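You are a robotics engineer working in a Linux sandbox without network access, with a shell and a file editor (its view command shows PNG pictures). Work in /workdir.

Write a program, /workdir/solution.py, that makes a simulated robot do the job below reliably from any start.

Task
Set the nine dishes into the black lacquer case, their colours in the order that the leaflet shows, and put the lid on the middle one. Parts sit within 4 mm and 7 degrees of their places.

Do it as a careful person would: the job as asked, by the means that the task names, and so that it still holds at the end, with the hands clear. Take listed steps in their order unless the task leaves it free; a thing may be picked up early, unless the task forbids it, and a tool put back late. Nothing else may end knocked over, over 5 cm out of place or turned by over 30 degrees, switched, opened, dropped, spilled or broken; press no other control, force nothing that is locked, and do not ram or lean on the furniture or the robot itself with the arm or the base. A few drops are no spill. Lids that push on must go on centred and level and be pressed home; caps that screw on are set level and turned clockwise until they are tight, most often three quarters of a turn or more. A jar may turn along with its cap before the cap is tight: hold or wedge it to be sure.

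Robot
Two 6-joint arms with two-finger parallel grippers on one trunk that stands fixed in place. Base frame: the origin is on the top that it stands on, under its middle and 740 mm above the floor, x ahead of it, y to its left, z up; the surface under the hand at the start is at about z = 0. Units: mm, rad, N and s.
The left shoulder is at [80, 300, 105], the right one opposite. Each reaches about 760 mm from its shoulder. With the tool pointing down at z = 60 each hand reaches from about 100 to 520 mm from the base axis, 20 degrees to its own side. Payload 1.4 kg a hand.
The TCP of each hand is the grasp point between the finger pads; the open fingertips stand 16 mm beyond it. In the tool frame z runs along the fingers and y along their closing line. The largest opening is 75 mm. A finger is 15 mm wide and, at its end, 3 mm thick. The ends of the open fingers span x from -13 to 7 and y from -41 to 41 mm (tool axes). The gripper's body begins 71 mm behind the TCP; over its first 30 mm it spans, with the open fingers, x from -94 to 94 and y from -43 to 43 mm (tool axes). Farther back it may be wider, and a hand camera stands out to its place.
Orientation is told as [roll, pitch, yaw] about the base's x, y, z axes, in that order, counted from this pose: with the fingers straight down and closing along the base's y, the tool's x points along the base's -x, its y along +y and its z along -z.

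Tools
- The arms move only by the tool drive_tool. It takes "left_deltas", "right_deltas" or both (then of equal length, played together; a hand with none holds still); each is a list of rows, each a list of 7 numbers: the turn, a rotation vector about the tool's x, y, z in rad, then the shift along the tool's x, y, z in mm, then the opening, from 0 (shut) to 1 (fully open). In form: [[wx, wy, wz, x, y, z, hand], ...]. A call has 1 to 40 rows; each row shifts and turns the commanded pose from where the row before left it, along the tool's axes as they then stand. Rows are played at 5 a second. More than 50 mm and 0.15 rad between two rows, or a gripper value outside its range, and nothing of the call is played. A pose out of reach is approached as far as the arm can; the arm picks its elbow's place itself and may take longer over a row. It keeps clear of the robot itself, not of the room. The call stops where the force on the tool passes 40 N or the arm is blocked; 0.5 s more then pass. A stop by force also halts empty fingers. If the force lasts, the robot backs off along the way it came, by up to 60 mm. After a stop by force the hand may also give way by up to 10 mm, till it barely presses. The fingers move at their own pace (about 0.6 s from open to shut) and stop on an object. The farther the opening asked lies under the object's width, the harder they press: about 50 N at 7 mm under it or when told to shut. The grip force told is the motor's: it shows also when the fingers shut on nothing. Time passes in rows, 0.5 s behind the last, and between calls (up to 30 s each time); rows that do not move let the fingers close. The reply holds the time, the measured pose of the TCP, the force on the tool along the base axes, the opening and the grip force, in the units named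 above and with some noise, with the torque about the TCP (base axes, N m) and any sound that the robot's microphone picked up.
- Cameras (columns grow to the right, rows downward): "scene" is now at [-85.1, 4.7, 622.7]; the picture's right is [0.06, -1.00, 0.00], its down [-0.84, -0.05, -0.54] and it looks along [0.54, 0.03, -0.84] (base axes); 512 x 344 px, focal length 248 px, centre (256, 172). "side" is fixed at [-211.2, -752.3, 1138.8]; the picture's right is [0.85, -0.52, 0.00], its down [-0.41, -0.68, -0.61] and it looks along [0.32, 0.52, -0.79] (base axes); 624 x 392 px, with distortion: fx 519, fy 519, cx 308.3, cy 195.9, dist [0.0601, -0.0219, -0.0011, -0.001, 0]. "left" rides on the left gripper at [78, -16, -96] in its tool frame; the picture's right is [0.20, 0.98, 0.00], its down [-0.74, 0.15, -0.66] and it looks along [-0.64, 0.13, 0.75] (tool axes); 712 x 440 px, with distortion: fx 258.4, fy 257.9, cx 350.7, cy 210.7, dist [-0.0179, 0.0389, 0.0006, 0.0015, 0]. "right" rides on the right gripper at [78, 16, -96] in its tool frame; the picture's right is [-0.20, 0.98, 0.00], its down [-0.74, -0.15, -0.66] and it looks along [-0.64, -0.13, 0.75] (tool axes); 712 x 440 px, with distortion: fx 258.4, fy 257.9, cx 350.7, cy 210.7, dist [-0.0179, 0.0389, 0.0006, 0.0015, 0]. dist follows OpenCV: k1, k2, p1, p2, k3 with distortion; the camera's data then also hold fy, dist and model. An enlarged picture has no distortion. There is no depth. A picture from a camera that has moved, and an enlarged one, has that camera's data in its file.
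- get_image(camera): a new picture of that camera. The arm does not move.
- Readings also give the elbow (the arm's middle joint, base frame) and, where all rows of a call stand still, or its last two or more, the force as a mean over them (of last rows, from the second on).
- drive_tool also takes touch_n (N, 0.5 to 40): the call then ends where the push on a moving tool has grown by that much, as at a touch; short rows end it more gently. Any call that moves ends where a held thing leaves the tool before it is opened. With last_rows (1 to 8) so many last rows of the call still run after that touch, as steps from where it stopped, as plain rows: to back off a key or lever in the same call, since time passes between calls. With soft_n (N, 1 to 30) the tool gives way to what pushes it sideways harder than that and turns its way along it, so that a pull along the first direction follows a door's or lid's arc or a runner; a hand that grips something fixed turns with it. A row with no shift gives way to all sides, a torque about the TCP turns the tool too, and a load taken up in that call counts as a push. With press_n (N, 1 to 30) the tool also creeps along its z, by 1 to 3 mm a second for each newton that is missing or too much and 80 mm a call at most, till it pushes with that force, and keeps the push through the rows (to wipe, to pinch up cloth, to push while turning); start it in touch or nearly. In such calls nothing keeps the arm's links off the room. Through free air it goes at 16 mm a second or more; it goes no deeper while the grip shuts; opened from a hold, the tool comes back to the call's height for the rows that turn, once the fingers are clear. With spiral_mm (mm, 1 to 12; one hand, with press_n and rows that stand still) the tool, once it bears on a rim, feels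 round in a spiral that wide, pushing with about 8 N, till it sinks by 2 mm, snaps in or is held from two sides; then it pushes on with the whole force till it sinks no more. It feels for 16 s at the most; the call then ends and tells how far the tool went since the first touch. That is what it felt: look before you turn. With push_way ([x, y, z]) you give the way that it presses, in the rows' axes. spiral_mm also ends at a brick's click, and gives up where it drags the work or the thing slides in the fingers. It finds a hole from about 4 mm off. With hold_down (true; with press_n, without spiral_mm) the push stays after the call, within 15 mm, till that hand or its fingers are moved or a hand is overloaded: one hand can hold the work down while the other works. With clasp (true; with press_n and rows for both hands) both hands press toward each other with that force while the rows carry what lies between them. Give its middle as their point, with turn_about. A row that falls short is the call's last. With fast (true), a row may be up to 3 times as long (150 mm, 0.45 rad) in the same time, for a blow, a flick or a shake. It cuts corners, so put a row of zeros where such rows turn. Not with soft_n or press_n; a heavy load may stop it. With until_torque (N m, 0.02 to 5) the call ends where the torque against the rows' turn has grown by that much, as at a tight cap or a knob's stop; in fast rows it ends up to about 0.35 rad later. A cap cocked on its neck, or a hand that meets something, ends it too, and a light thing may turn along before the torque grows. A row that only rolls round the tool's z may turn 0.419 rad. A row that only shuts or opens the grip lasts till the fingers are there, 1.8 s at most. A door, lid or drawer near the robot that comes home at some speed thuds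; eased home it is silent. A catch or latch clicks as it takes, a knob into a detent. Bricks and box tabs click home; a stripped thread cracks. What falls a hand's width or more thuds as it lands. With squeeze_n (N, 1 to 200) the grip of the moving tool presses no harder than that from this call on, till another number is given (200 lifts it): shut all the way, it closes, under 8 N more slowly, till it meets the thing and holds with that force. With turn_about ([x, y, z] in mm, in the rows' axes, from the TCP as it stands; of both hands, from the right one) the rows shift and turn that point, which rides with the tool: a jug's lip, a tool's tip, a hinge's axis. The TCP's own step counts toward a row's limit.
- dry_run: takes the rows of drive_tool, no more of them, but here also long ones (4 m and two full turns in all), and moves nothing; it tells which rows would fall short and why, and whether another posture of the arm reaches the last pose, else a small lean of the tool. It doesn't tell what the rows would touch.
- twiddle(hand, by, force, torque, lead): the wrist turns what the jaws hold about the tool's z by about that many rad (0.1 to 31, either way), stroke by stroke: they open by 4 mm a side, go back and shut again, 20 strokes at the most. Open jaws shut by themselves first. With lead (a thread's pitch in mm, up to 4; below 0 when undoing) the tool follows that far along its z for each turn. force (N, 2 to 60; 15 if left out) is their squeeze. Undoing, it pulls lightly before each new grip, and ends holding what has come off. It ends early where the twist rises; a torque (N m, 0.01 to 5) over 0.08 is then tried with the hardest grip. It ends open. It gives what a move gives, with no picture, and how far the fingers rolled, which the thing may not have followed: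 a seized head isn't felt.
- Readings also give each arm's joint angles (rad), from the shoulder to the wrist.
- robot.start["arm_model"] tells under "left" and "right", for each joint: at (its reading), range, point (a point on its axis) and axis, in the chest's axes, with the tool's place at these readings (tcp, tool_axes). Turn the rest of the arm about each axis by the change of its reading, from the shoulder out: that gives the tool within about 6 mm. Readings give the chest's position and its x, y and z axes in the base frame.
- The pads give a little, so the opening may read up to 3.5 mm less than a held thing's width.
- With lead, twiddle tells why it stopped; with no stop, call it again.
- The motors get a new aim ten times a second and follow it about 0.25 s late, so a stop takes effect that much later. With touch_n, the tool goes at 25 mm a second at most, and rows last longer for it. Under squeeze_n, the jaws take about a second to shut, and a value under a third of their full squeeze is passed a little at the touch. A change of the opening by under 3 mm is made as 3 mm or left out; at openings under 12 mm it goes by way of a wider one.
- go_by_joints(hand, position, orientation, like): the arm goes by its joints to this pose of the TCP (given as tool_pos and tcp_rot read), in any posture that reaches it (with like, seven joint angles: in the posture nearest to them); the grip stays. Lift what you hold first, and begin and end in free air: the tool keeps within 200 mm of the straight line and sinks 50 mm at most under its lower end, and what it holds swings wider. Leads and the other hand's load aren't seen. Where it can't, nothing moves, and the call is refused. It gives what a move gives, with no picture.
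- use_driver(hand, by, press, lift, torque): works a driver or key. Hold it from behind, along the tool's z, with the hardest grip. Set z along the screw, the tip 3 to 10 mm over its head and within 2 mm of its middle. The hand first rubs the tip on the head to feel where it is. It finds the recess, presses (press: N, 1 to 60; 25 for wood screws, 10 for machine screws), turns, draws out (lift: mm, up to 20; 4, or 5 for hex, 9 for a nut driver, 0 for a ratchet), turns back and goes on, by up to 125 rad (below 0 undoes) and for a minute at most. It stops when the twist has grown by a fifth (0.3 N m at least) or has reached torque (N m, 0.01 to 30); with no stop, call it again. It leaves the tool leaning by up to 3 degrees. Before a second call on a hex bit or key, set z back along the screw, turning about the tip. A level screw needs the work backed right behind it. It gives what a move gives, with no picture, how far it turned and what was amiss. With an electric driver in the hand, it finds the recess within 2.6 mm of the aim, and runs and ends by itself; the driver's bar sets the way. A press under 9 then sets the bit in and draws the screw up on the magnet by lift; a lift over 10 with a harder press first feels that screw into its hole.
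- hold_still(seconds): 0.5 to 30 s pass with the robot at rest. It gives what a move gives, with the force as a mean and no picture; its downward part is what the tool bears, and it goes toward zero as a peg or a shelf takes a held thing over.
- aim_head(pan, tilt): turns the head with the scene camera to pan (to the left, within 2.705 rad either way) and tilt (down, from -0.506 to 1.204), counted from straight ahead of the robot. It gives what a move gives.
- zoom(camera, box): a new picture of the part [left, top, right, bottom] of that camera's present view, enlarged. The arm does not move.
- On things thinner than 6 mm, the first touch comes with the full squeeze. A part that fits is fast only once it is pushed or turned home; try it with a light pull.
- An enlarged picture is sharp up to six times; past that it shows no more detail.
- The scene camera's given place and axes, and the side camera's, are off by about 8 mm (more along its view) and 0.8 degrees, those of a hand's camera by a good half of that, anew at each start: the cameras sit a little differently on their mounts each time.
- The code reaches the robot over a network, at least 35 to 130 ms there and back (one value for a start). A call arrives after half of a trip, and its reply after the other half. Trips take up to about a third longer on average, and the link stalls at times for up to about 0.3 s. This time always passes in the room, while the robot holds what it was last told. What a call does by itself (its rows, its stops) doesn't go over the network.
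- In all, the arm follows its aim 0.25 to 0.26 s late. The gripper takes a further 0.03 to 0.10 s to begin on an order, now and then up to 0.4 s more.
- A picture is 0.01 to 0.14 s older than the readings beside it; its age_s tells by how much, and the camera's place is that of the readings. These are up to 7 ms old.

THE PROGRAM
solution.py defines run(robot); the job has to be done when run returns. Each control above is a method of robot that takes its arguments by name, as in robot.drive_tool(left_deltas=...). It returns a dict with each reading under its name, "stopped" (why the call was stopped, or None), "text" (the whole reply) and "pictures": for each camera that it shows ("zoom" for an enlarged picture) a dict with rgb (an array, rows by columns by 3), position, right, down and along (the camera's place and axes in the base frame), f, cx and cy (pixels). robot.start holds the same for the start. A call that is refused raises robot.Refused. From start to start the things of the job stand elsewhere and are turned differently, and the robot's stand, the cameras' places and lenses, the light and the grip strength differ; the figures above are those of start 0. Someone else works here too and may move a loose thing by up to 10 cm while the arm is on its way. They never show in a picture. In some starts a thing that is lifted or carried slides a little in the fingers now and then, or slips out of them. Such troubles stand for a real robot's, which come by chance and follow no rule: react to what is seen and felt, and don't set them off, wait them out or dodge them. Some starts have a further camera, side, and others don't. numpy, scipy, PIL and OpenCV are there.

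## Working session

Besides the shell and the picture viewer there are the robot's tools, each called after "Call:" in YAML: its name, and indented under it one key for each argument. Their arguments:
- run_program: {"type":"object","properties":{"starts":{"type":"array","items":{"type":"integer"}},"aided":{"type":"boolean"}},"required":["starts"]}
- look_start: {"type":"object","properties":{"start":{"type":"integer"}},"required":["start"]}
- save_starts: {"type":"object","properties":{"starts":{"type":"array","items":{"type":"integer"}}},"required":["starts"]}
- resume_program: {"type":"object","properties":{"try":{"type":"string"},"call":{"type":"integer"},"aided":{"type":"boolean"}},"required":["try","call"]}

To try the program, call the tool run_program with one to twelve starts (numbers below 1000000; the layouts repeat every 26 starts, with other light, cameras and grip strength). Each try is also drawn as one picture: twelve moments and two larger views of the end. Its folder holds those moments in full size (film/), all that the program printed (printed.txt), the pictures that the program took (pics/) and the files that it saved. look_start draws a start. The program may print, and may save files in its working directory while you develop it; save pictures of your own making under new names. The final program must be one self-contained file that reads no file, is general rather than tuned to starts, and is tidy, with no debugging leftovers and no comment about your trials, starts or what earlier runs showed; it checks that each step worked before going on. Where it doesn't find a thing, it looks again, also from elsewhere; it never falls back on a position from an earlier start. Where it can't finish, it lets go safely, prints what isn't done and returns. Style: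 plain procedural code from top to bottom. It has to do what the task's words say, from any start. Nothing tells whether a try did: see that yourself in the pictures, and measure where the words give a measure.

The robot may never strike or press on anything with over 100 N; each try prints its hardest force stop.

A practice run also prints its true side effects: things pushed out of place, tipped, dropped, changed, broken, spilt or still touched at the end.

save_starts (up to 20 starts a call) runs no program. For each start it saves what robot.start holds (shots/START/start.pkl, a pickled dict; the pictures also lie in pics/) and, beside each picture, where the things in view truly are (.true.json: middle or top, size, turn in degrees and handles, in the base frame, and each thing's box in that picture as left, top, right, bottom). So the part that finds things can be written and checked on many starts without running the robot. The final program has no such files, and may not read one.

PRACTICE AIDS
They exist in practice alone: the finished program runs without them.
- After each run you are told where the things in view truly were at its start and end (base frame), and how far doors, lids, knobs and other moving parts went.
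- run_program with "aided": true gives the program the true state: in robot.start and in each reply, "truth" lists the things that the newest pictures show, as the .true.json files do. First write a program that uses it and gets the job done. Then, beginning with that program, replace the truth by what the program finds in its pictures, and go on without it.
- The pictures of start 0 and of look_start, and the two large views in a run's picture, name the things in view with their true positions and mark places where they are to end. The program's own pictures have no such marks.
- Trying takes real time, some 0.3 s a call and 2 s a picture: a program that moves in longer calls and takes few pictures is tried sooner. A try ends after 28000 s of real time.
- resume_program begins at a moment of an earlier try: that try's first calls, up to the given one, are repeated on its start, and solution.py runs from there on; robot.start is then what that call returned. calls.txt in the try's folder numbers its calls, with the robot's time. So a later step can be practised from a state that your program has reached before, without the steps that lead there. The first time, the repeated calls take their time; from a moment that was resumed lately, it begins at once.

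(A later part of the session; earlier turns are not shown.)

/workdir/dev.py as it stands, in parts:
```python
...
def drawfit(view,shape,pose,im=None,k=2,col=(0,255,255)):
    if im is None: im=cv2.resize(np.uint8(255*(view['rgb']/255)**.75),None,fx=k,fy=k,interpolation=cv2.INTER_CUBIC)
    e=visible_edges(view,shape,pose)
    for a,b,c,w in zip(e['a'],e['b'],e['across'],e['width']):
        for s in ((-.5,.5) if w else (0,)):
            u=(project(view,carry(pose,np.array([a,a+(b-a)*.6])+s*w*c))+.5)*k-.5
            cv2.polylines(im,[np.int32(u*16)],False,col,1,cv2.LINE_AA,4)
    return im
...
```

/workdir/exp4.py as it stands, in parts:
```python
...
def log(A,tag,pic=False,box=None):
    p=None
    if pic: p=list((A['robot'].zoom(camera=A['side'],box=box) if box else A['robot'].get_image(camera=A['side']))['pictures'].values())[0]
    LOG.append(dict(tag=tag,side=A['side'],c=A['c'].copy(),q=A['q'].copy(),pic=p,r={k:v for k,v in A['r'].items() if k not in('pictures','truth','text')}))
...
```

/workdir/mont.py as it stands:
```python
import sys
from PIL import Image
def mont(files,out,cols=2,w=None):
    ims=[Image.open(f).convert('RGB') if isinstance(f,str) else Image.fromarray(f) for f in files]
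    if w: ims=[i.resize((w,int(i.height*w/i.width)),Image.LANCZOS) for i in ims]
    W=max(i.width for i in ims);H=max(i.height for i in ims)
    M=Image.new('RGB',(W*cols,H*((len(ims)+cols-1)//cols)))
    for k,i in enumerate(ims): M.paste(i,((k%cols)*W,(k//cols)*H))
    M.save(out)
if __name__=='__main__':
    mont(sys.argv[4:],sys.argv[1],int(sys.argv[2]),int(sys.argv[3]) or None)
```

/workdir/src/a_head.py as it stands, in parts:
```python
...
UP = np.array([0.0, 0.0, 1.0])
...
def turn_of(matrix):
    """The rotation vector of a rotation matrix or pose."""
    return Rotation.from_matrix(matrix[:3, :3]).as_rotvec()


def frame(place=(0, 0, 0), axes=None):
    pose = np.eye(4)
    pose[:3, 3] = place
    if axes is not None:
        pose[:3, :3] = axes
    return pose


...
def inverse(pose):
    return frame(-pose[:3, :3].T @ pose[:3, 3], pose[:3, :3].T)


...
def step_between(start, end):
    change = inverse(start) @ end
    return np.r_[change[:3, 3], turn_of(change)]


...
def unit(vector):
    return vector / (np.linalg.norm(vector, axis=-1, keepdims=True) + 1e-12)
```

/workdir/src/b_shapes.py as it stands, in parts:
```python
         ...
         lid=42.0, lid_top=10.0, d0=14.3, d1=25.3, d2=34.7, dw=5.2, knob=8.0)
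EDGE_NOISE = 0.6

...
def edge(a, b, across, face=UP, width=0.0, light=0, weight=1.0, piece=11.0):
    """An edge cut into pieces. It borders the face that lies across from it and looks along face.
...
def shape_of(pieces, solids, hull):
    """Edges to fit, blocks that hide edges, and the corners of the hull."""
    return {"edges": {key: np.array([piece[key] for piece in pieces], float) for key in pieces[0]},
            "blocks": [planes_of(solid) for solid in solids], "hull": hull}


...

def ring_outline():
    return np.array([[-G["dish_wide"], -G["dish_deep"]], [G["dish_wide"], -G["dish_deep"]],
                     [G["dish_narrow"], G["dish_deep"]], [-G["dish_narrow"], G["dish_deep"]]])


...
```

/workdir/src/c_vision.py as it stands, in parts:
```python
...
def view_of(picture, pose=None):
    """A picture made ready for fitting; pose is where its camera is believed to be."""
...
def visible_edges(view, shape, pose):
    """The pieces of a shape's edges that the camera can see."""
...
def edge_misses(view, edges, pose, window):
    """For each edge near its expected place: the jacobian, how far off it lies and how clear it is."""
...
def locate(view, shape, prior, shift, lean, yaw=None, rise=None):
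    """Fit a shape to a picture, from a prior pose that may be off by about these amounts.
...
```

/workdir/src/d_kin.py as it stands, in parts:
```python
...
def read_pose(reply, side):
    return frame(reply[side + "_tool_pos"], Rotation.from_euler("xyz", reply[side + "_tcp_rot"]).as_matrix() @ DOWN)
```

View /workdir/m1.png

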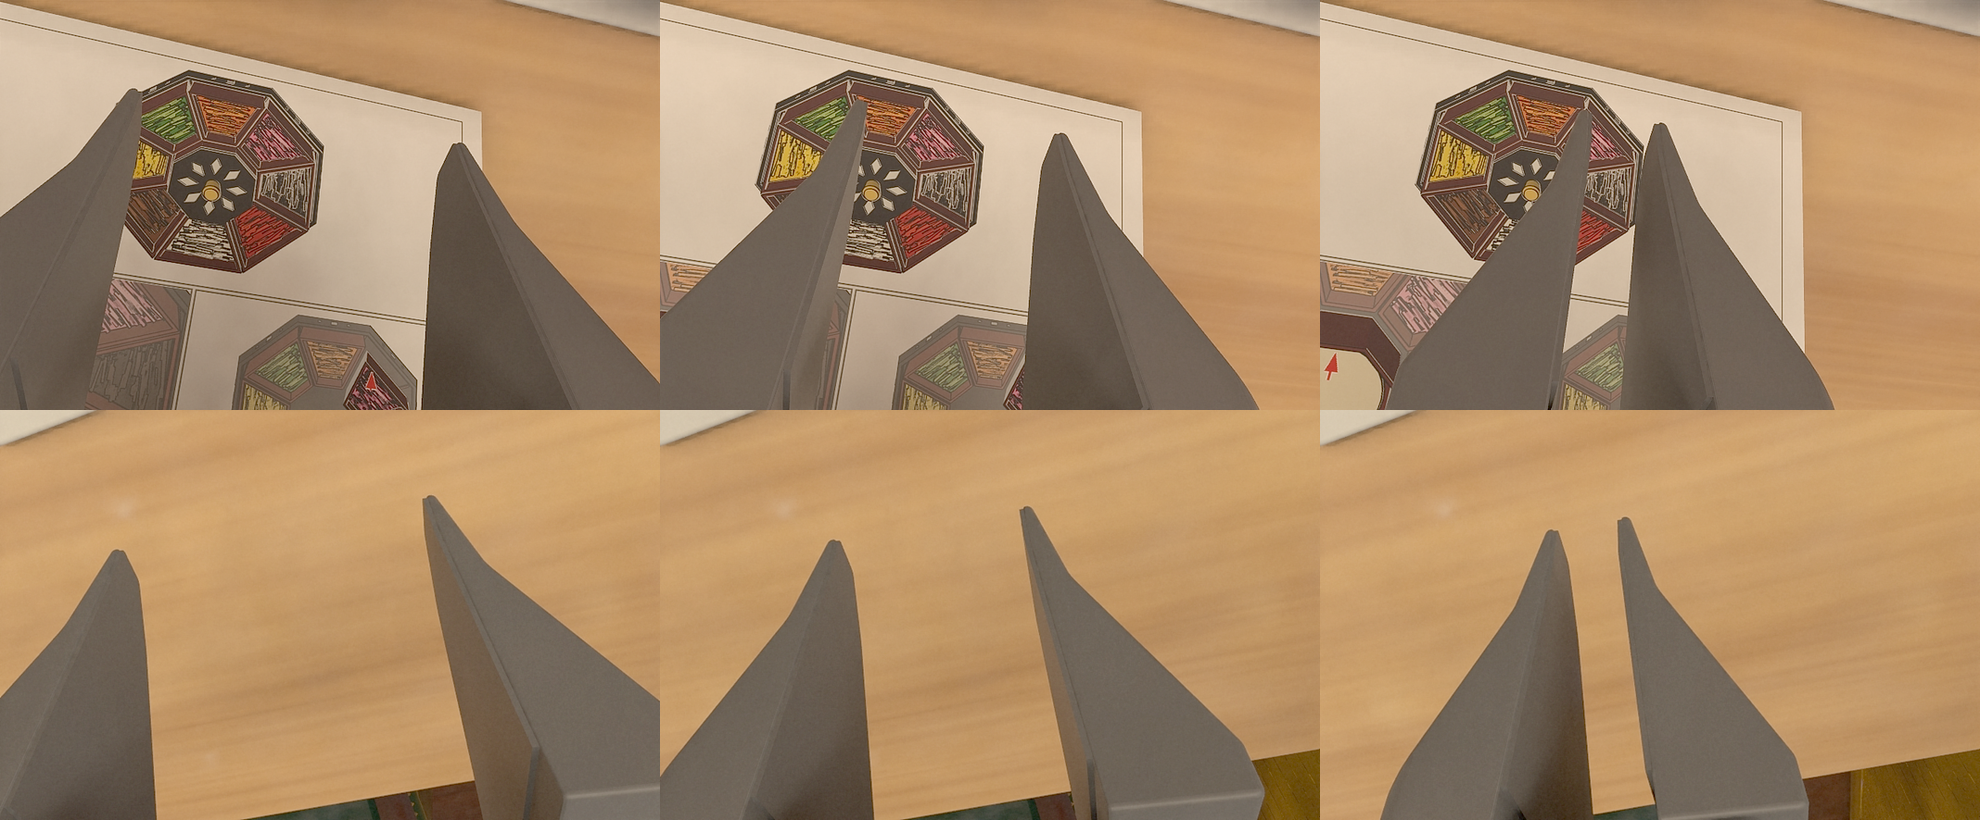

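```bash
cd /workdir && cat > t5.py <<'E'
from dev import *
np.set_printoptions(suppress=True,linewidth=200,precision=1)
L=pickle.load(open('runs/008_start6/log.pkl','rb'))
def tv(l):
    v=view_of(l['pic']);v['pose']=inverse(read_pose(l['r'],l['side']))@v['pose'];return v
ls=[l for l in L['log'] if l['side']=='right' and l['tag']=='fingz'];vs=[tv(l) for l in ls];k=vs[0]['rgb'].shape[1]/660;print(vs[0]['rgb'].shape,vs[0]['pose'][:3,3],vs[0]['pose'][:3,:3].round(4).tolist(),[l['r']['right_opening'] for l in ls])
def tri(px,sg,vs=vs,ls=ls,k=k):
    A=0;b=0
    for u,v,l in zip(px,vs,ls):
        if u is None: continue
        d=unit(v['pose'][:3,:3]@np.r_[(np.array(u)*k-.5-v['centre'])/v['focal'],1]);o=v['pose'][:3,3]-[0,sg*l['r']['right_opening']/2,0];M=np.eye(3)-np.outer(d,d);A=A+M;b=b+M@o
    return np.linalg.solve(A,b)
print('tip+',tri([(430,87),(366,98),(305,108)],1));print('knee+',tri([(490,158),(413,168),(338,180)],1))
print('tip-',tri([(119,140),(175,131),(232,121)],-1));print('knee-',tri([(65,218),(128,209),(197,198)],-1));print('back-',tri([(139,172),(192,163),(248,153)],-1))
print('slot+',tri([(537,340),(432,353),(330,366)],1));print('shoulder+',tri([None,(586,335),(477,350)],1))
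ls2=[l for l in L['log'] if l['side']=='right' and l['tag']=='fing'];ims=[]
for l in ls2:
    im=cv2.resize(np.uint8(255*(l['pic']['rgb']/255)**.55)[140:,150:600],None,fx=2,fy=2,interpolation=cv2.INTER_CUBIC);ims.append(im)
mont(ims,'m1.png',2)
l=[l for l in L['log'] if l['side']=='left' and l['tag']=='fing'][0];v=tv(l);print(v['pose'][:3,3],v['pose'][:3,:3].round(4).tolist())
E
python3 t5.py
```

```text
(443, 712, 3) [ 77.7  15.1 -96.2] [[-0.2035, -0.7386, -0.6427], [0.9791, -0.1537, -0.1333], [-0.0004, -0.6564, 0.7544]] [75.1, 45.1, 15.2]
tip+ [ 1.9 -4.2 20. ]
knee+ [ 2.4  2.1 -8.8]
tip- [ 1.4 -7.5 21.1]
knee- [  2.9 -12.6  -7.9]
back- [-8.7 -6.  20.1]
slot+ [  1.9  -1.9 -49.7]
shoulder+ [  2.8  19.4 -50.3]
[ 78.9 -16.2 -96.1] [[0.2025, -0.7378, -0.6439], [0.9793, 0.151, 0.135], [-0.0023, -0.6579, 0.7531]]
```

View /workdir/m1.png

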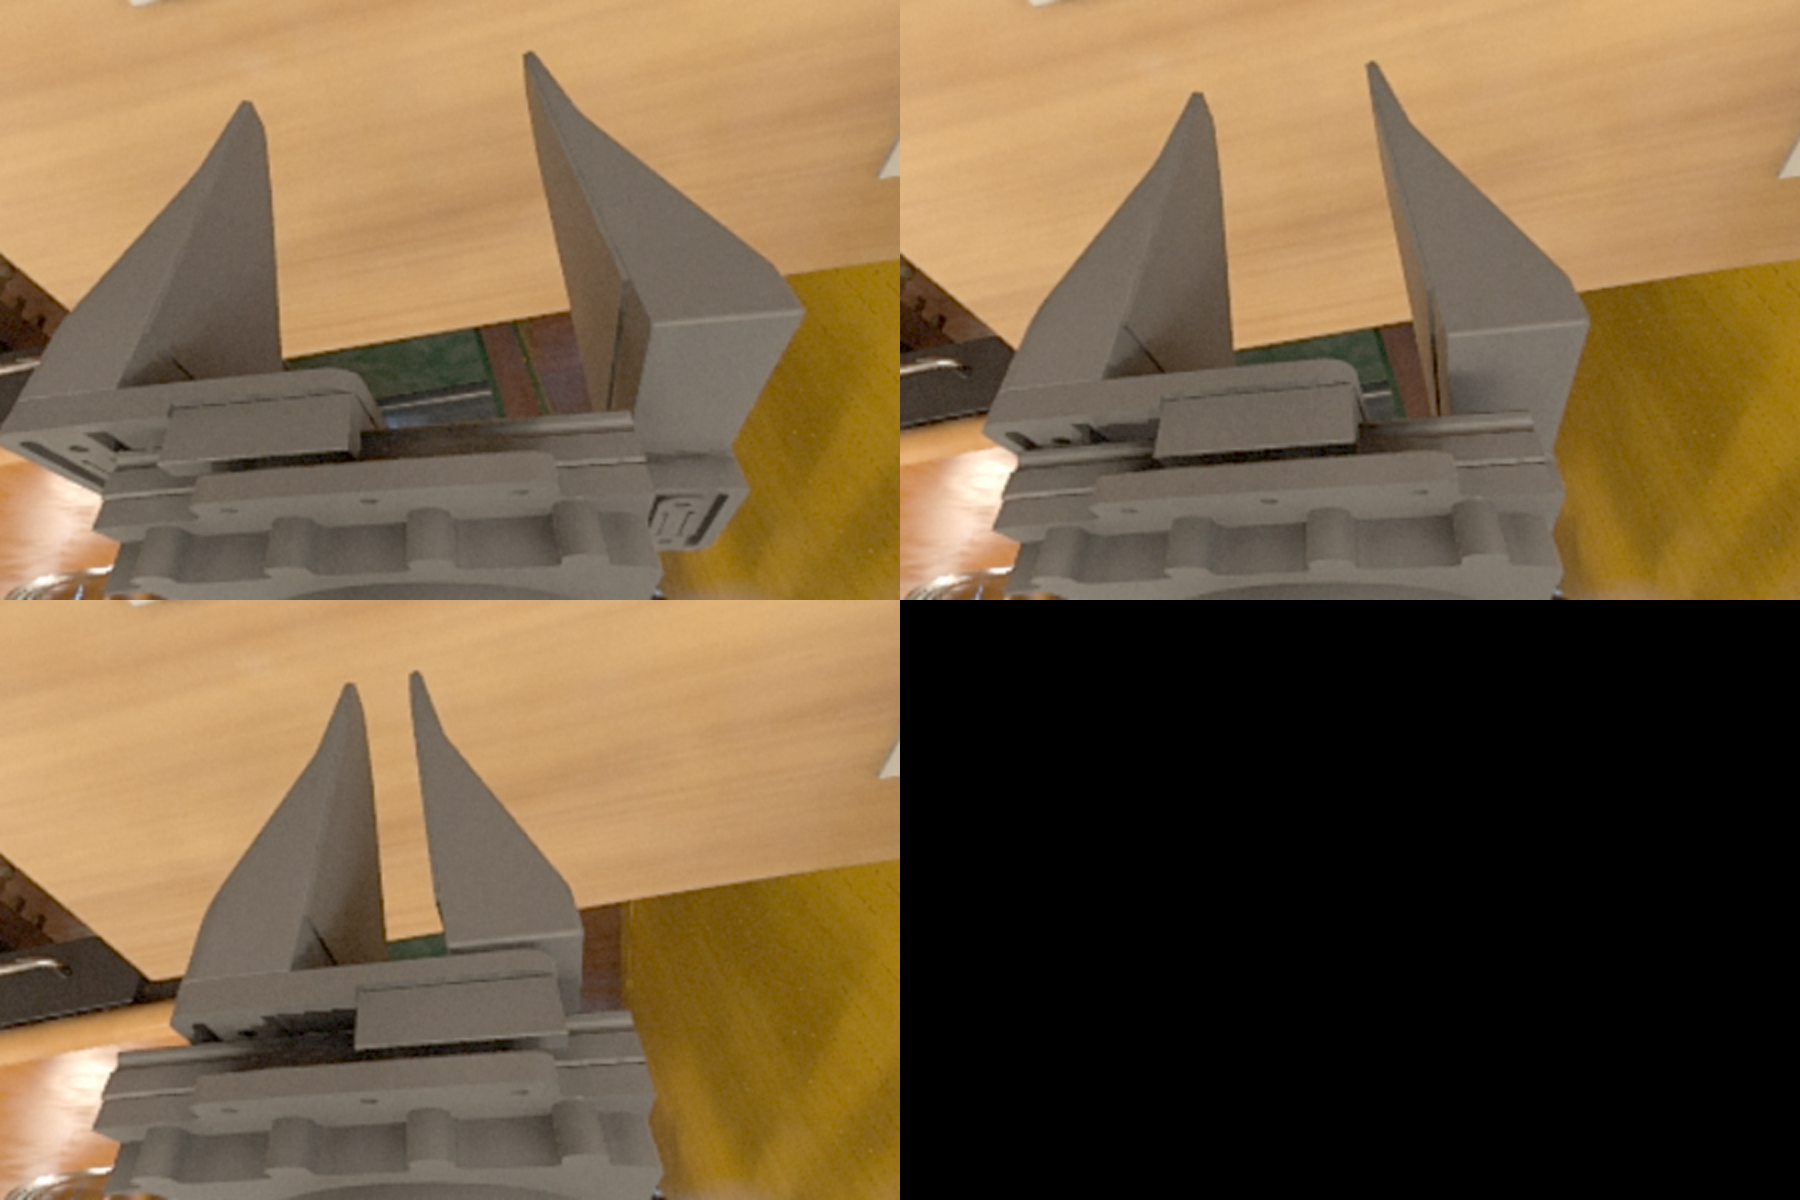

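```bash
cd /workdir && python3 - <<'E'
s=open('src/b_shapes.py').read()
s=s.replace('''def ring_outline():''','''def finger_corners(sign, opening):
    """The corners of one finger in the tool frame."""
    return {name: np.array([x, sign * (y + opening / 2), z]) for name, (x, y, z) in FINGER.items()}


def fingers_shape(opening):
    """Both fingers as the hand's camera sees them."""
    pieces, solids = [], []
    for sign in (-1, 1):
        at = finger_corners(sign, opening)
        inward, ahead = np.array([0, -sign, 0]), np.array([1.0, 0, 0])
        pieces += edge(at["tip"], at["knee"], inward, ahead, piece=5.0)
        pieces += edge(at["knee"], at["shoulder"], inward, ahead, weight=0.5)
        pieces += edge(at["heel"], at["back"], ahead, inward, weight=0.5)
        pieces += edge(at["toe"], at["heel"], -UP, inward, piece=4.0)
        pieces += edge(at["toe"], at["tip"], -UP, ahead, weight=2.0)
        solids += [np.array(list(at.values()))]
    return shape_of(pieces, [], np.concatenate(solids)) | {"solids": solids}


def ring_outline():''')
s=s.replace('EDGE_NOISE = 0.6','''FINGER = {"toe": [6.5, 0, 16], "tip": [6.5, 2.6, 16], "knee": [7, 7.3, -13], "shoulder": [7, 25, -55], "heel": [-4.2, 0, 16],
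          "back": [-40, 0, -45], "root": [7, 0, -66]}
EDGE_NOISE = 0.6''')
open('src/b_shapes.py','w').write(s)
E
cat > t6.py <<'E'
from dev import *
np.set_printoptions(suppress=True,linewidth=200,precision=2)
def mount(S,side): return inverse(read_pose(S,side))@view_of(S['pictures'][side])['pose']
MT={s:mount(pickle.load(open('shots/0/start.pkl','rb')),s) for s in('left','right')}
print({s:(m[:3,3],turn_of(m).round(4)) for s,m in MT.items()})
L=pickle.load(open('runs/008_start6/log.pkl','rb'))
l=[l for l in L['log'] if l['side']=='right' and l['tag']=='fing'][0];v=view_of(l['pic'],frame([4.5,5.8,-4.5])@MT['right'])
for u,sg in (((265,128),-1),((272,200),-1),((282,372),-1),((525,65),1),((530,135),1),((590,410),1)):
    u=np.array(u)/2+[150,140]-.5;d=v['pose'][:3,:3]@np.r_[(u-v['centre'])/v['focal'],1];o=v['pose'][:3,3];print(o+d*(sg*37.5-o[1])/d[1])
E
python3 t6.py
```

```text
{'left': (array([ 77.72, -16.31, -96.47]), array([-0.6 , -0.49,  1.3 ])), 'right': (array([ 78.59,  16.68, -96.14]), array([-0.51, -0.63,  1.69]))}
[ -5.4  -37.5   19.49]
[-19.74 -37.5    3.11]
[-47.32 -37.5  -35.44]
[13.67 37.5   1.34]
[-6.62 37.5  -0.3 ]
[-29.69  37.5  -58.19]
```

```bash
cd /workdir && cat > fing.py <<'E'
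from dev import *
np.set_printoptions(suppress=True,linewidth=200,precision=2)
def mount(S,side): return inverse(read_pose(S,side))@view_of(S['pictures'][side])['pose']
SS=[pickle.load(open(f'shots/{s}/start.pkl','rb')) for s in range(32)]
MT={}
for side in('left','right'):
    M=[mount(S,side) for S in SS];MT[side]=frame(np.mean([m[:3,3] for m in M],0),Rotation.from_matrix([m[:3,:3] for m in M]).mean().as_matrix());print(side,MT[side][:3,3],np.std([step_between(MT[side],m) for m in M],0).round(4).tolist())
FINGER['back']=[-47,0,-36];FINGER['heel']=[-7,0,16]
GR=[]
for f in sorted(glob.glob('runs/00[68]*/log.pkl')):
    L=pickle.load(open(f,'rb'))
    for side in('left','right'):
        GR.append(dict(v=[(view_of(l['pic'],MT[side]),l['r'][side+'_opening']) for l in L['log'] if l.get('side',l.get('cam'))==side and l['tag'].startswith('fing') and l['r'][side+'_opening']>10],n=f+side))
NM=len(GR)
for i,S in enumerate(SS):
    for side in('left','right'): GR.append(dict(v=[(view_of(S['pictures'][side],MT[side]),S[side+'_opening'])],n=f'{i}{side}'))
KEYS=[(n,j) for n in('tip','knee','shoulder') for j in range(3)]+[(n,j) for n in('toe','heel','back') for j in(0,2)]
P0={k:FINGER[k[0]][k[1]] for k in KEYS}
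for it in range(6):
    N=np.zeros((len(KEYS),)*2);b=np.zeros(len(KEYS));res=[]
    for g in GR:
        v,o=g['v'][0]
        g['p'],g['q'],c=locate(v,fingers_shape(o),g.get('p',np.eye(4)) if it>2 else np.eye(4),4,.007)
        if g['q']<.6: continue
        A=np.diag([1/9]*3+[.005**-2]*3)*1.;a=A@step_between(g['p'],np.eye(4));B=0
        for v,o in g['v']:
            sh=fingers_shape(o);E=sh['edges'];E['i']=np.arange(len(E['a']));D=[]
            for n,j in KEYS:
                FINGER[n][j]+=1e-4;s2=fingers_shape(o)['edges'];FINGER[n][j]-=1e-4;D.append((s2['a']+s2['b']-E['a']-E['b'])/2e-4)
            e=visible_edges(v,sh,g['p']);J,m,w,fit=edge_misses(v,e,g['p'],3.0 if v['focal'][0]<300 else 6.);i=np.tile(e['i'].astype(int),2)
            Jg=np.stack([(J[:,:3]*d[i]).sum(1) for d in D],1);w=w/(1+(m/(v['focal'][0]/300))**2)/.6**2*.5
            A=A+(J.T*w)@J;B=B+(J.T*w)@Jg;a=a+J.T@(w*m);N+=(Jg.T*w)@Jg;b+=Jg.T@(w*m);res+=list(m[w>.05])
        Ai=np.linalg.inv(A);N-=B.T@Ai@B;b-=B.T@Ai@a
    for j,k in enumerate(KEYS):
        sd=.1 if k in(('toe',2),('heel',2),('tip',2)) else 1 if k in(('back',2),('shoulder',2)) else 3
        N[j,j]+=sd**-2;b[j]+=(P0[k]-FINGER[k[0]][k[1]])/sd**2
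    for k,x in zip(KEYS,np.linalg.solve(N,b)): FINGER[k[0]][k[1]]+=x
    X=np.array([step_between(np.eye(4),g['p']) for g in GR if g['q']>.6])
    print({k:np.round(v,1).tolist() for k,v in FINGER.items()},np.median(np.abs(res)).round(2),np.percentile([g['q'] for g in GR],[5,20,50]),X[:,:3].mean(0),X[:,:3].std(0),np.degrees(X[:,3:].std(0)))
ims=[]
for g in sorted(GR,key=lambda g:g['q'])[:6]+GR[4:7]:
    v,o=g['v'][0];ims.append(drawfit(v,fingers_shape(o),g['p'])[260:660,380:1080]);print(g['n'],round(g['q'],2),g['p'][:3,3])
mont(ims,'m1.png',3,600)
E
python3 fing.py
```

```text
left [ 78.24 -16.26 -96.31] [0.3645, 0.3881, 0.3102, 0.0012, 0.001, 0.0011]
right [ 78.3   16.22 -96.12] [0.7322, 0.5993, 0.5045, 0.0012, 0.001, 0.0011]
{'toe': [6.1, 0.0, 16.1], 'tip': [5.9, 2.8, 16.0], 'knee': [6.1, 7.6, -11.2], 'shoulder': [6.2, 25.7, -55.0], 'heel': [-6.7, 0.0, 15.9], 'back': [-45.4, 0.0, -36.1], 'root': [7, 0, -66]} 0.25 [0.92 0.93 0.93] [-0.14  0.07 -1.27] [3.89 2.34 3.63] [0.18 0.11 0.17]
{'toe': [6.0, 0.0, 16.0], 'tip': [5.9, 2.8, 16.0], 'knee': [6.1, 7.5, -11.1], 'shoulder': [6.2, 25.7, -55.0], 'heel': [-6.5, 0.0, 15.9], 'back': [-45.2, 0.0, -36.1], 'root': [7, 0, -66]} 0.12 [0.92 0.93 0.93] [-0.04  0.08 -0.77] [3.93 2.37 3.68] [0.19 0.13 0.16]
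{'toe': [6.0, 0.0, 16.0], 'tip': [5.9, 2.8, 16.0], 'knee': [6.1, 7.5, -11.1], 'shoulder': [6.2, 25.7, -55.0], 'heel': [-6.5, 0.0, 15.9], 'back': [-45.2, 0.0, -36.2], 'root': [7, 0, -66]} 0.12 [0.92 0.92 0.92] [-0.02  0.08 -0.75] [3.93 2.37 3.68] [0.19 0.13 0.16]
{'toe': [6.0, 0.0, 16.0], 'tip': [5.9, 2.8, 16.0], 'knee': [6.1, 7.5, -11.1], 'shoulder': [6.2, 25.7, -55.0], 'heel': [-6.5, 0.0, 15.9], 'back': [-45.2, 0.0, -36.2], 'root': [7, 0, -66]} 0.1 [0.92 0.92 0.92] [-0.03  0.08 -0.72] [3.97 2.37 3.77] [0.25 0.21 0.2 ]
{'toe': [6.0, 0.0, 16.0], 'tip': [5.9, 2.8, 16.0], 'knee': [6.1, 7.5, -11.1], 'shoulder': [6.2, 25.7, -55.0], 'heel': [-6.5, 0.0, 15.9], 'back': [-45.2, 0.0, -36.2], 'root': [7, 0, -66]} 0.09 [0.92 0.93 0.93] [-0.04  0.09 -0.7 ] [3.97 2.37 3.78] [0.28 0.24 0.23]
{'toe': [6.0, 0.0, 16.0], 'tip': [5.9, 2.8, 16.0], 'knee': [6.1, 7.5, -11.1], 'shoulder': [6.2, 25.7, -55.0], 'heel': [-6.5, 0.0, 15.9], 'back': [-45.2, 0.0, -36.2], 'root': [7, 0, -66]} 0.09 [0.92 0.93 0.93] [-0.04  0.09 -0.68] [3.98 2.37 3.78] [0.29 0.26 0.25]
runs/006_start0/log.pklright 0.89 [ 3.66  2.54 -5.09]
31right 0.92 [-3.65  2.39 -1.07]
26left 0.92 [ 3.1  -0.52  3.45]
5right 0.92 [-0.69 -2.93 -2.16]
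1left 0.92 [-1.02  1.73  3.99]
12left 0.92 [-1.32  2.07 -3.39]
runs/008_start0/log.pklleft 0.93 [-0.03  2.93  0.59]
runs/008_start0/log.pklright 0.93 [ 3.75  2.51 -4.77]
runs/008_start6/log.pklleft 0.93 [-1.38  2.68 -0.87]
```

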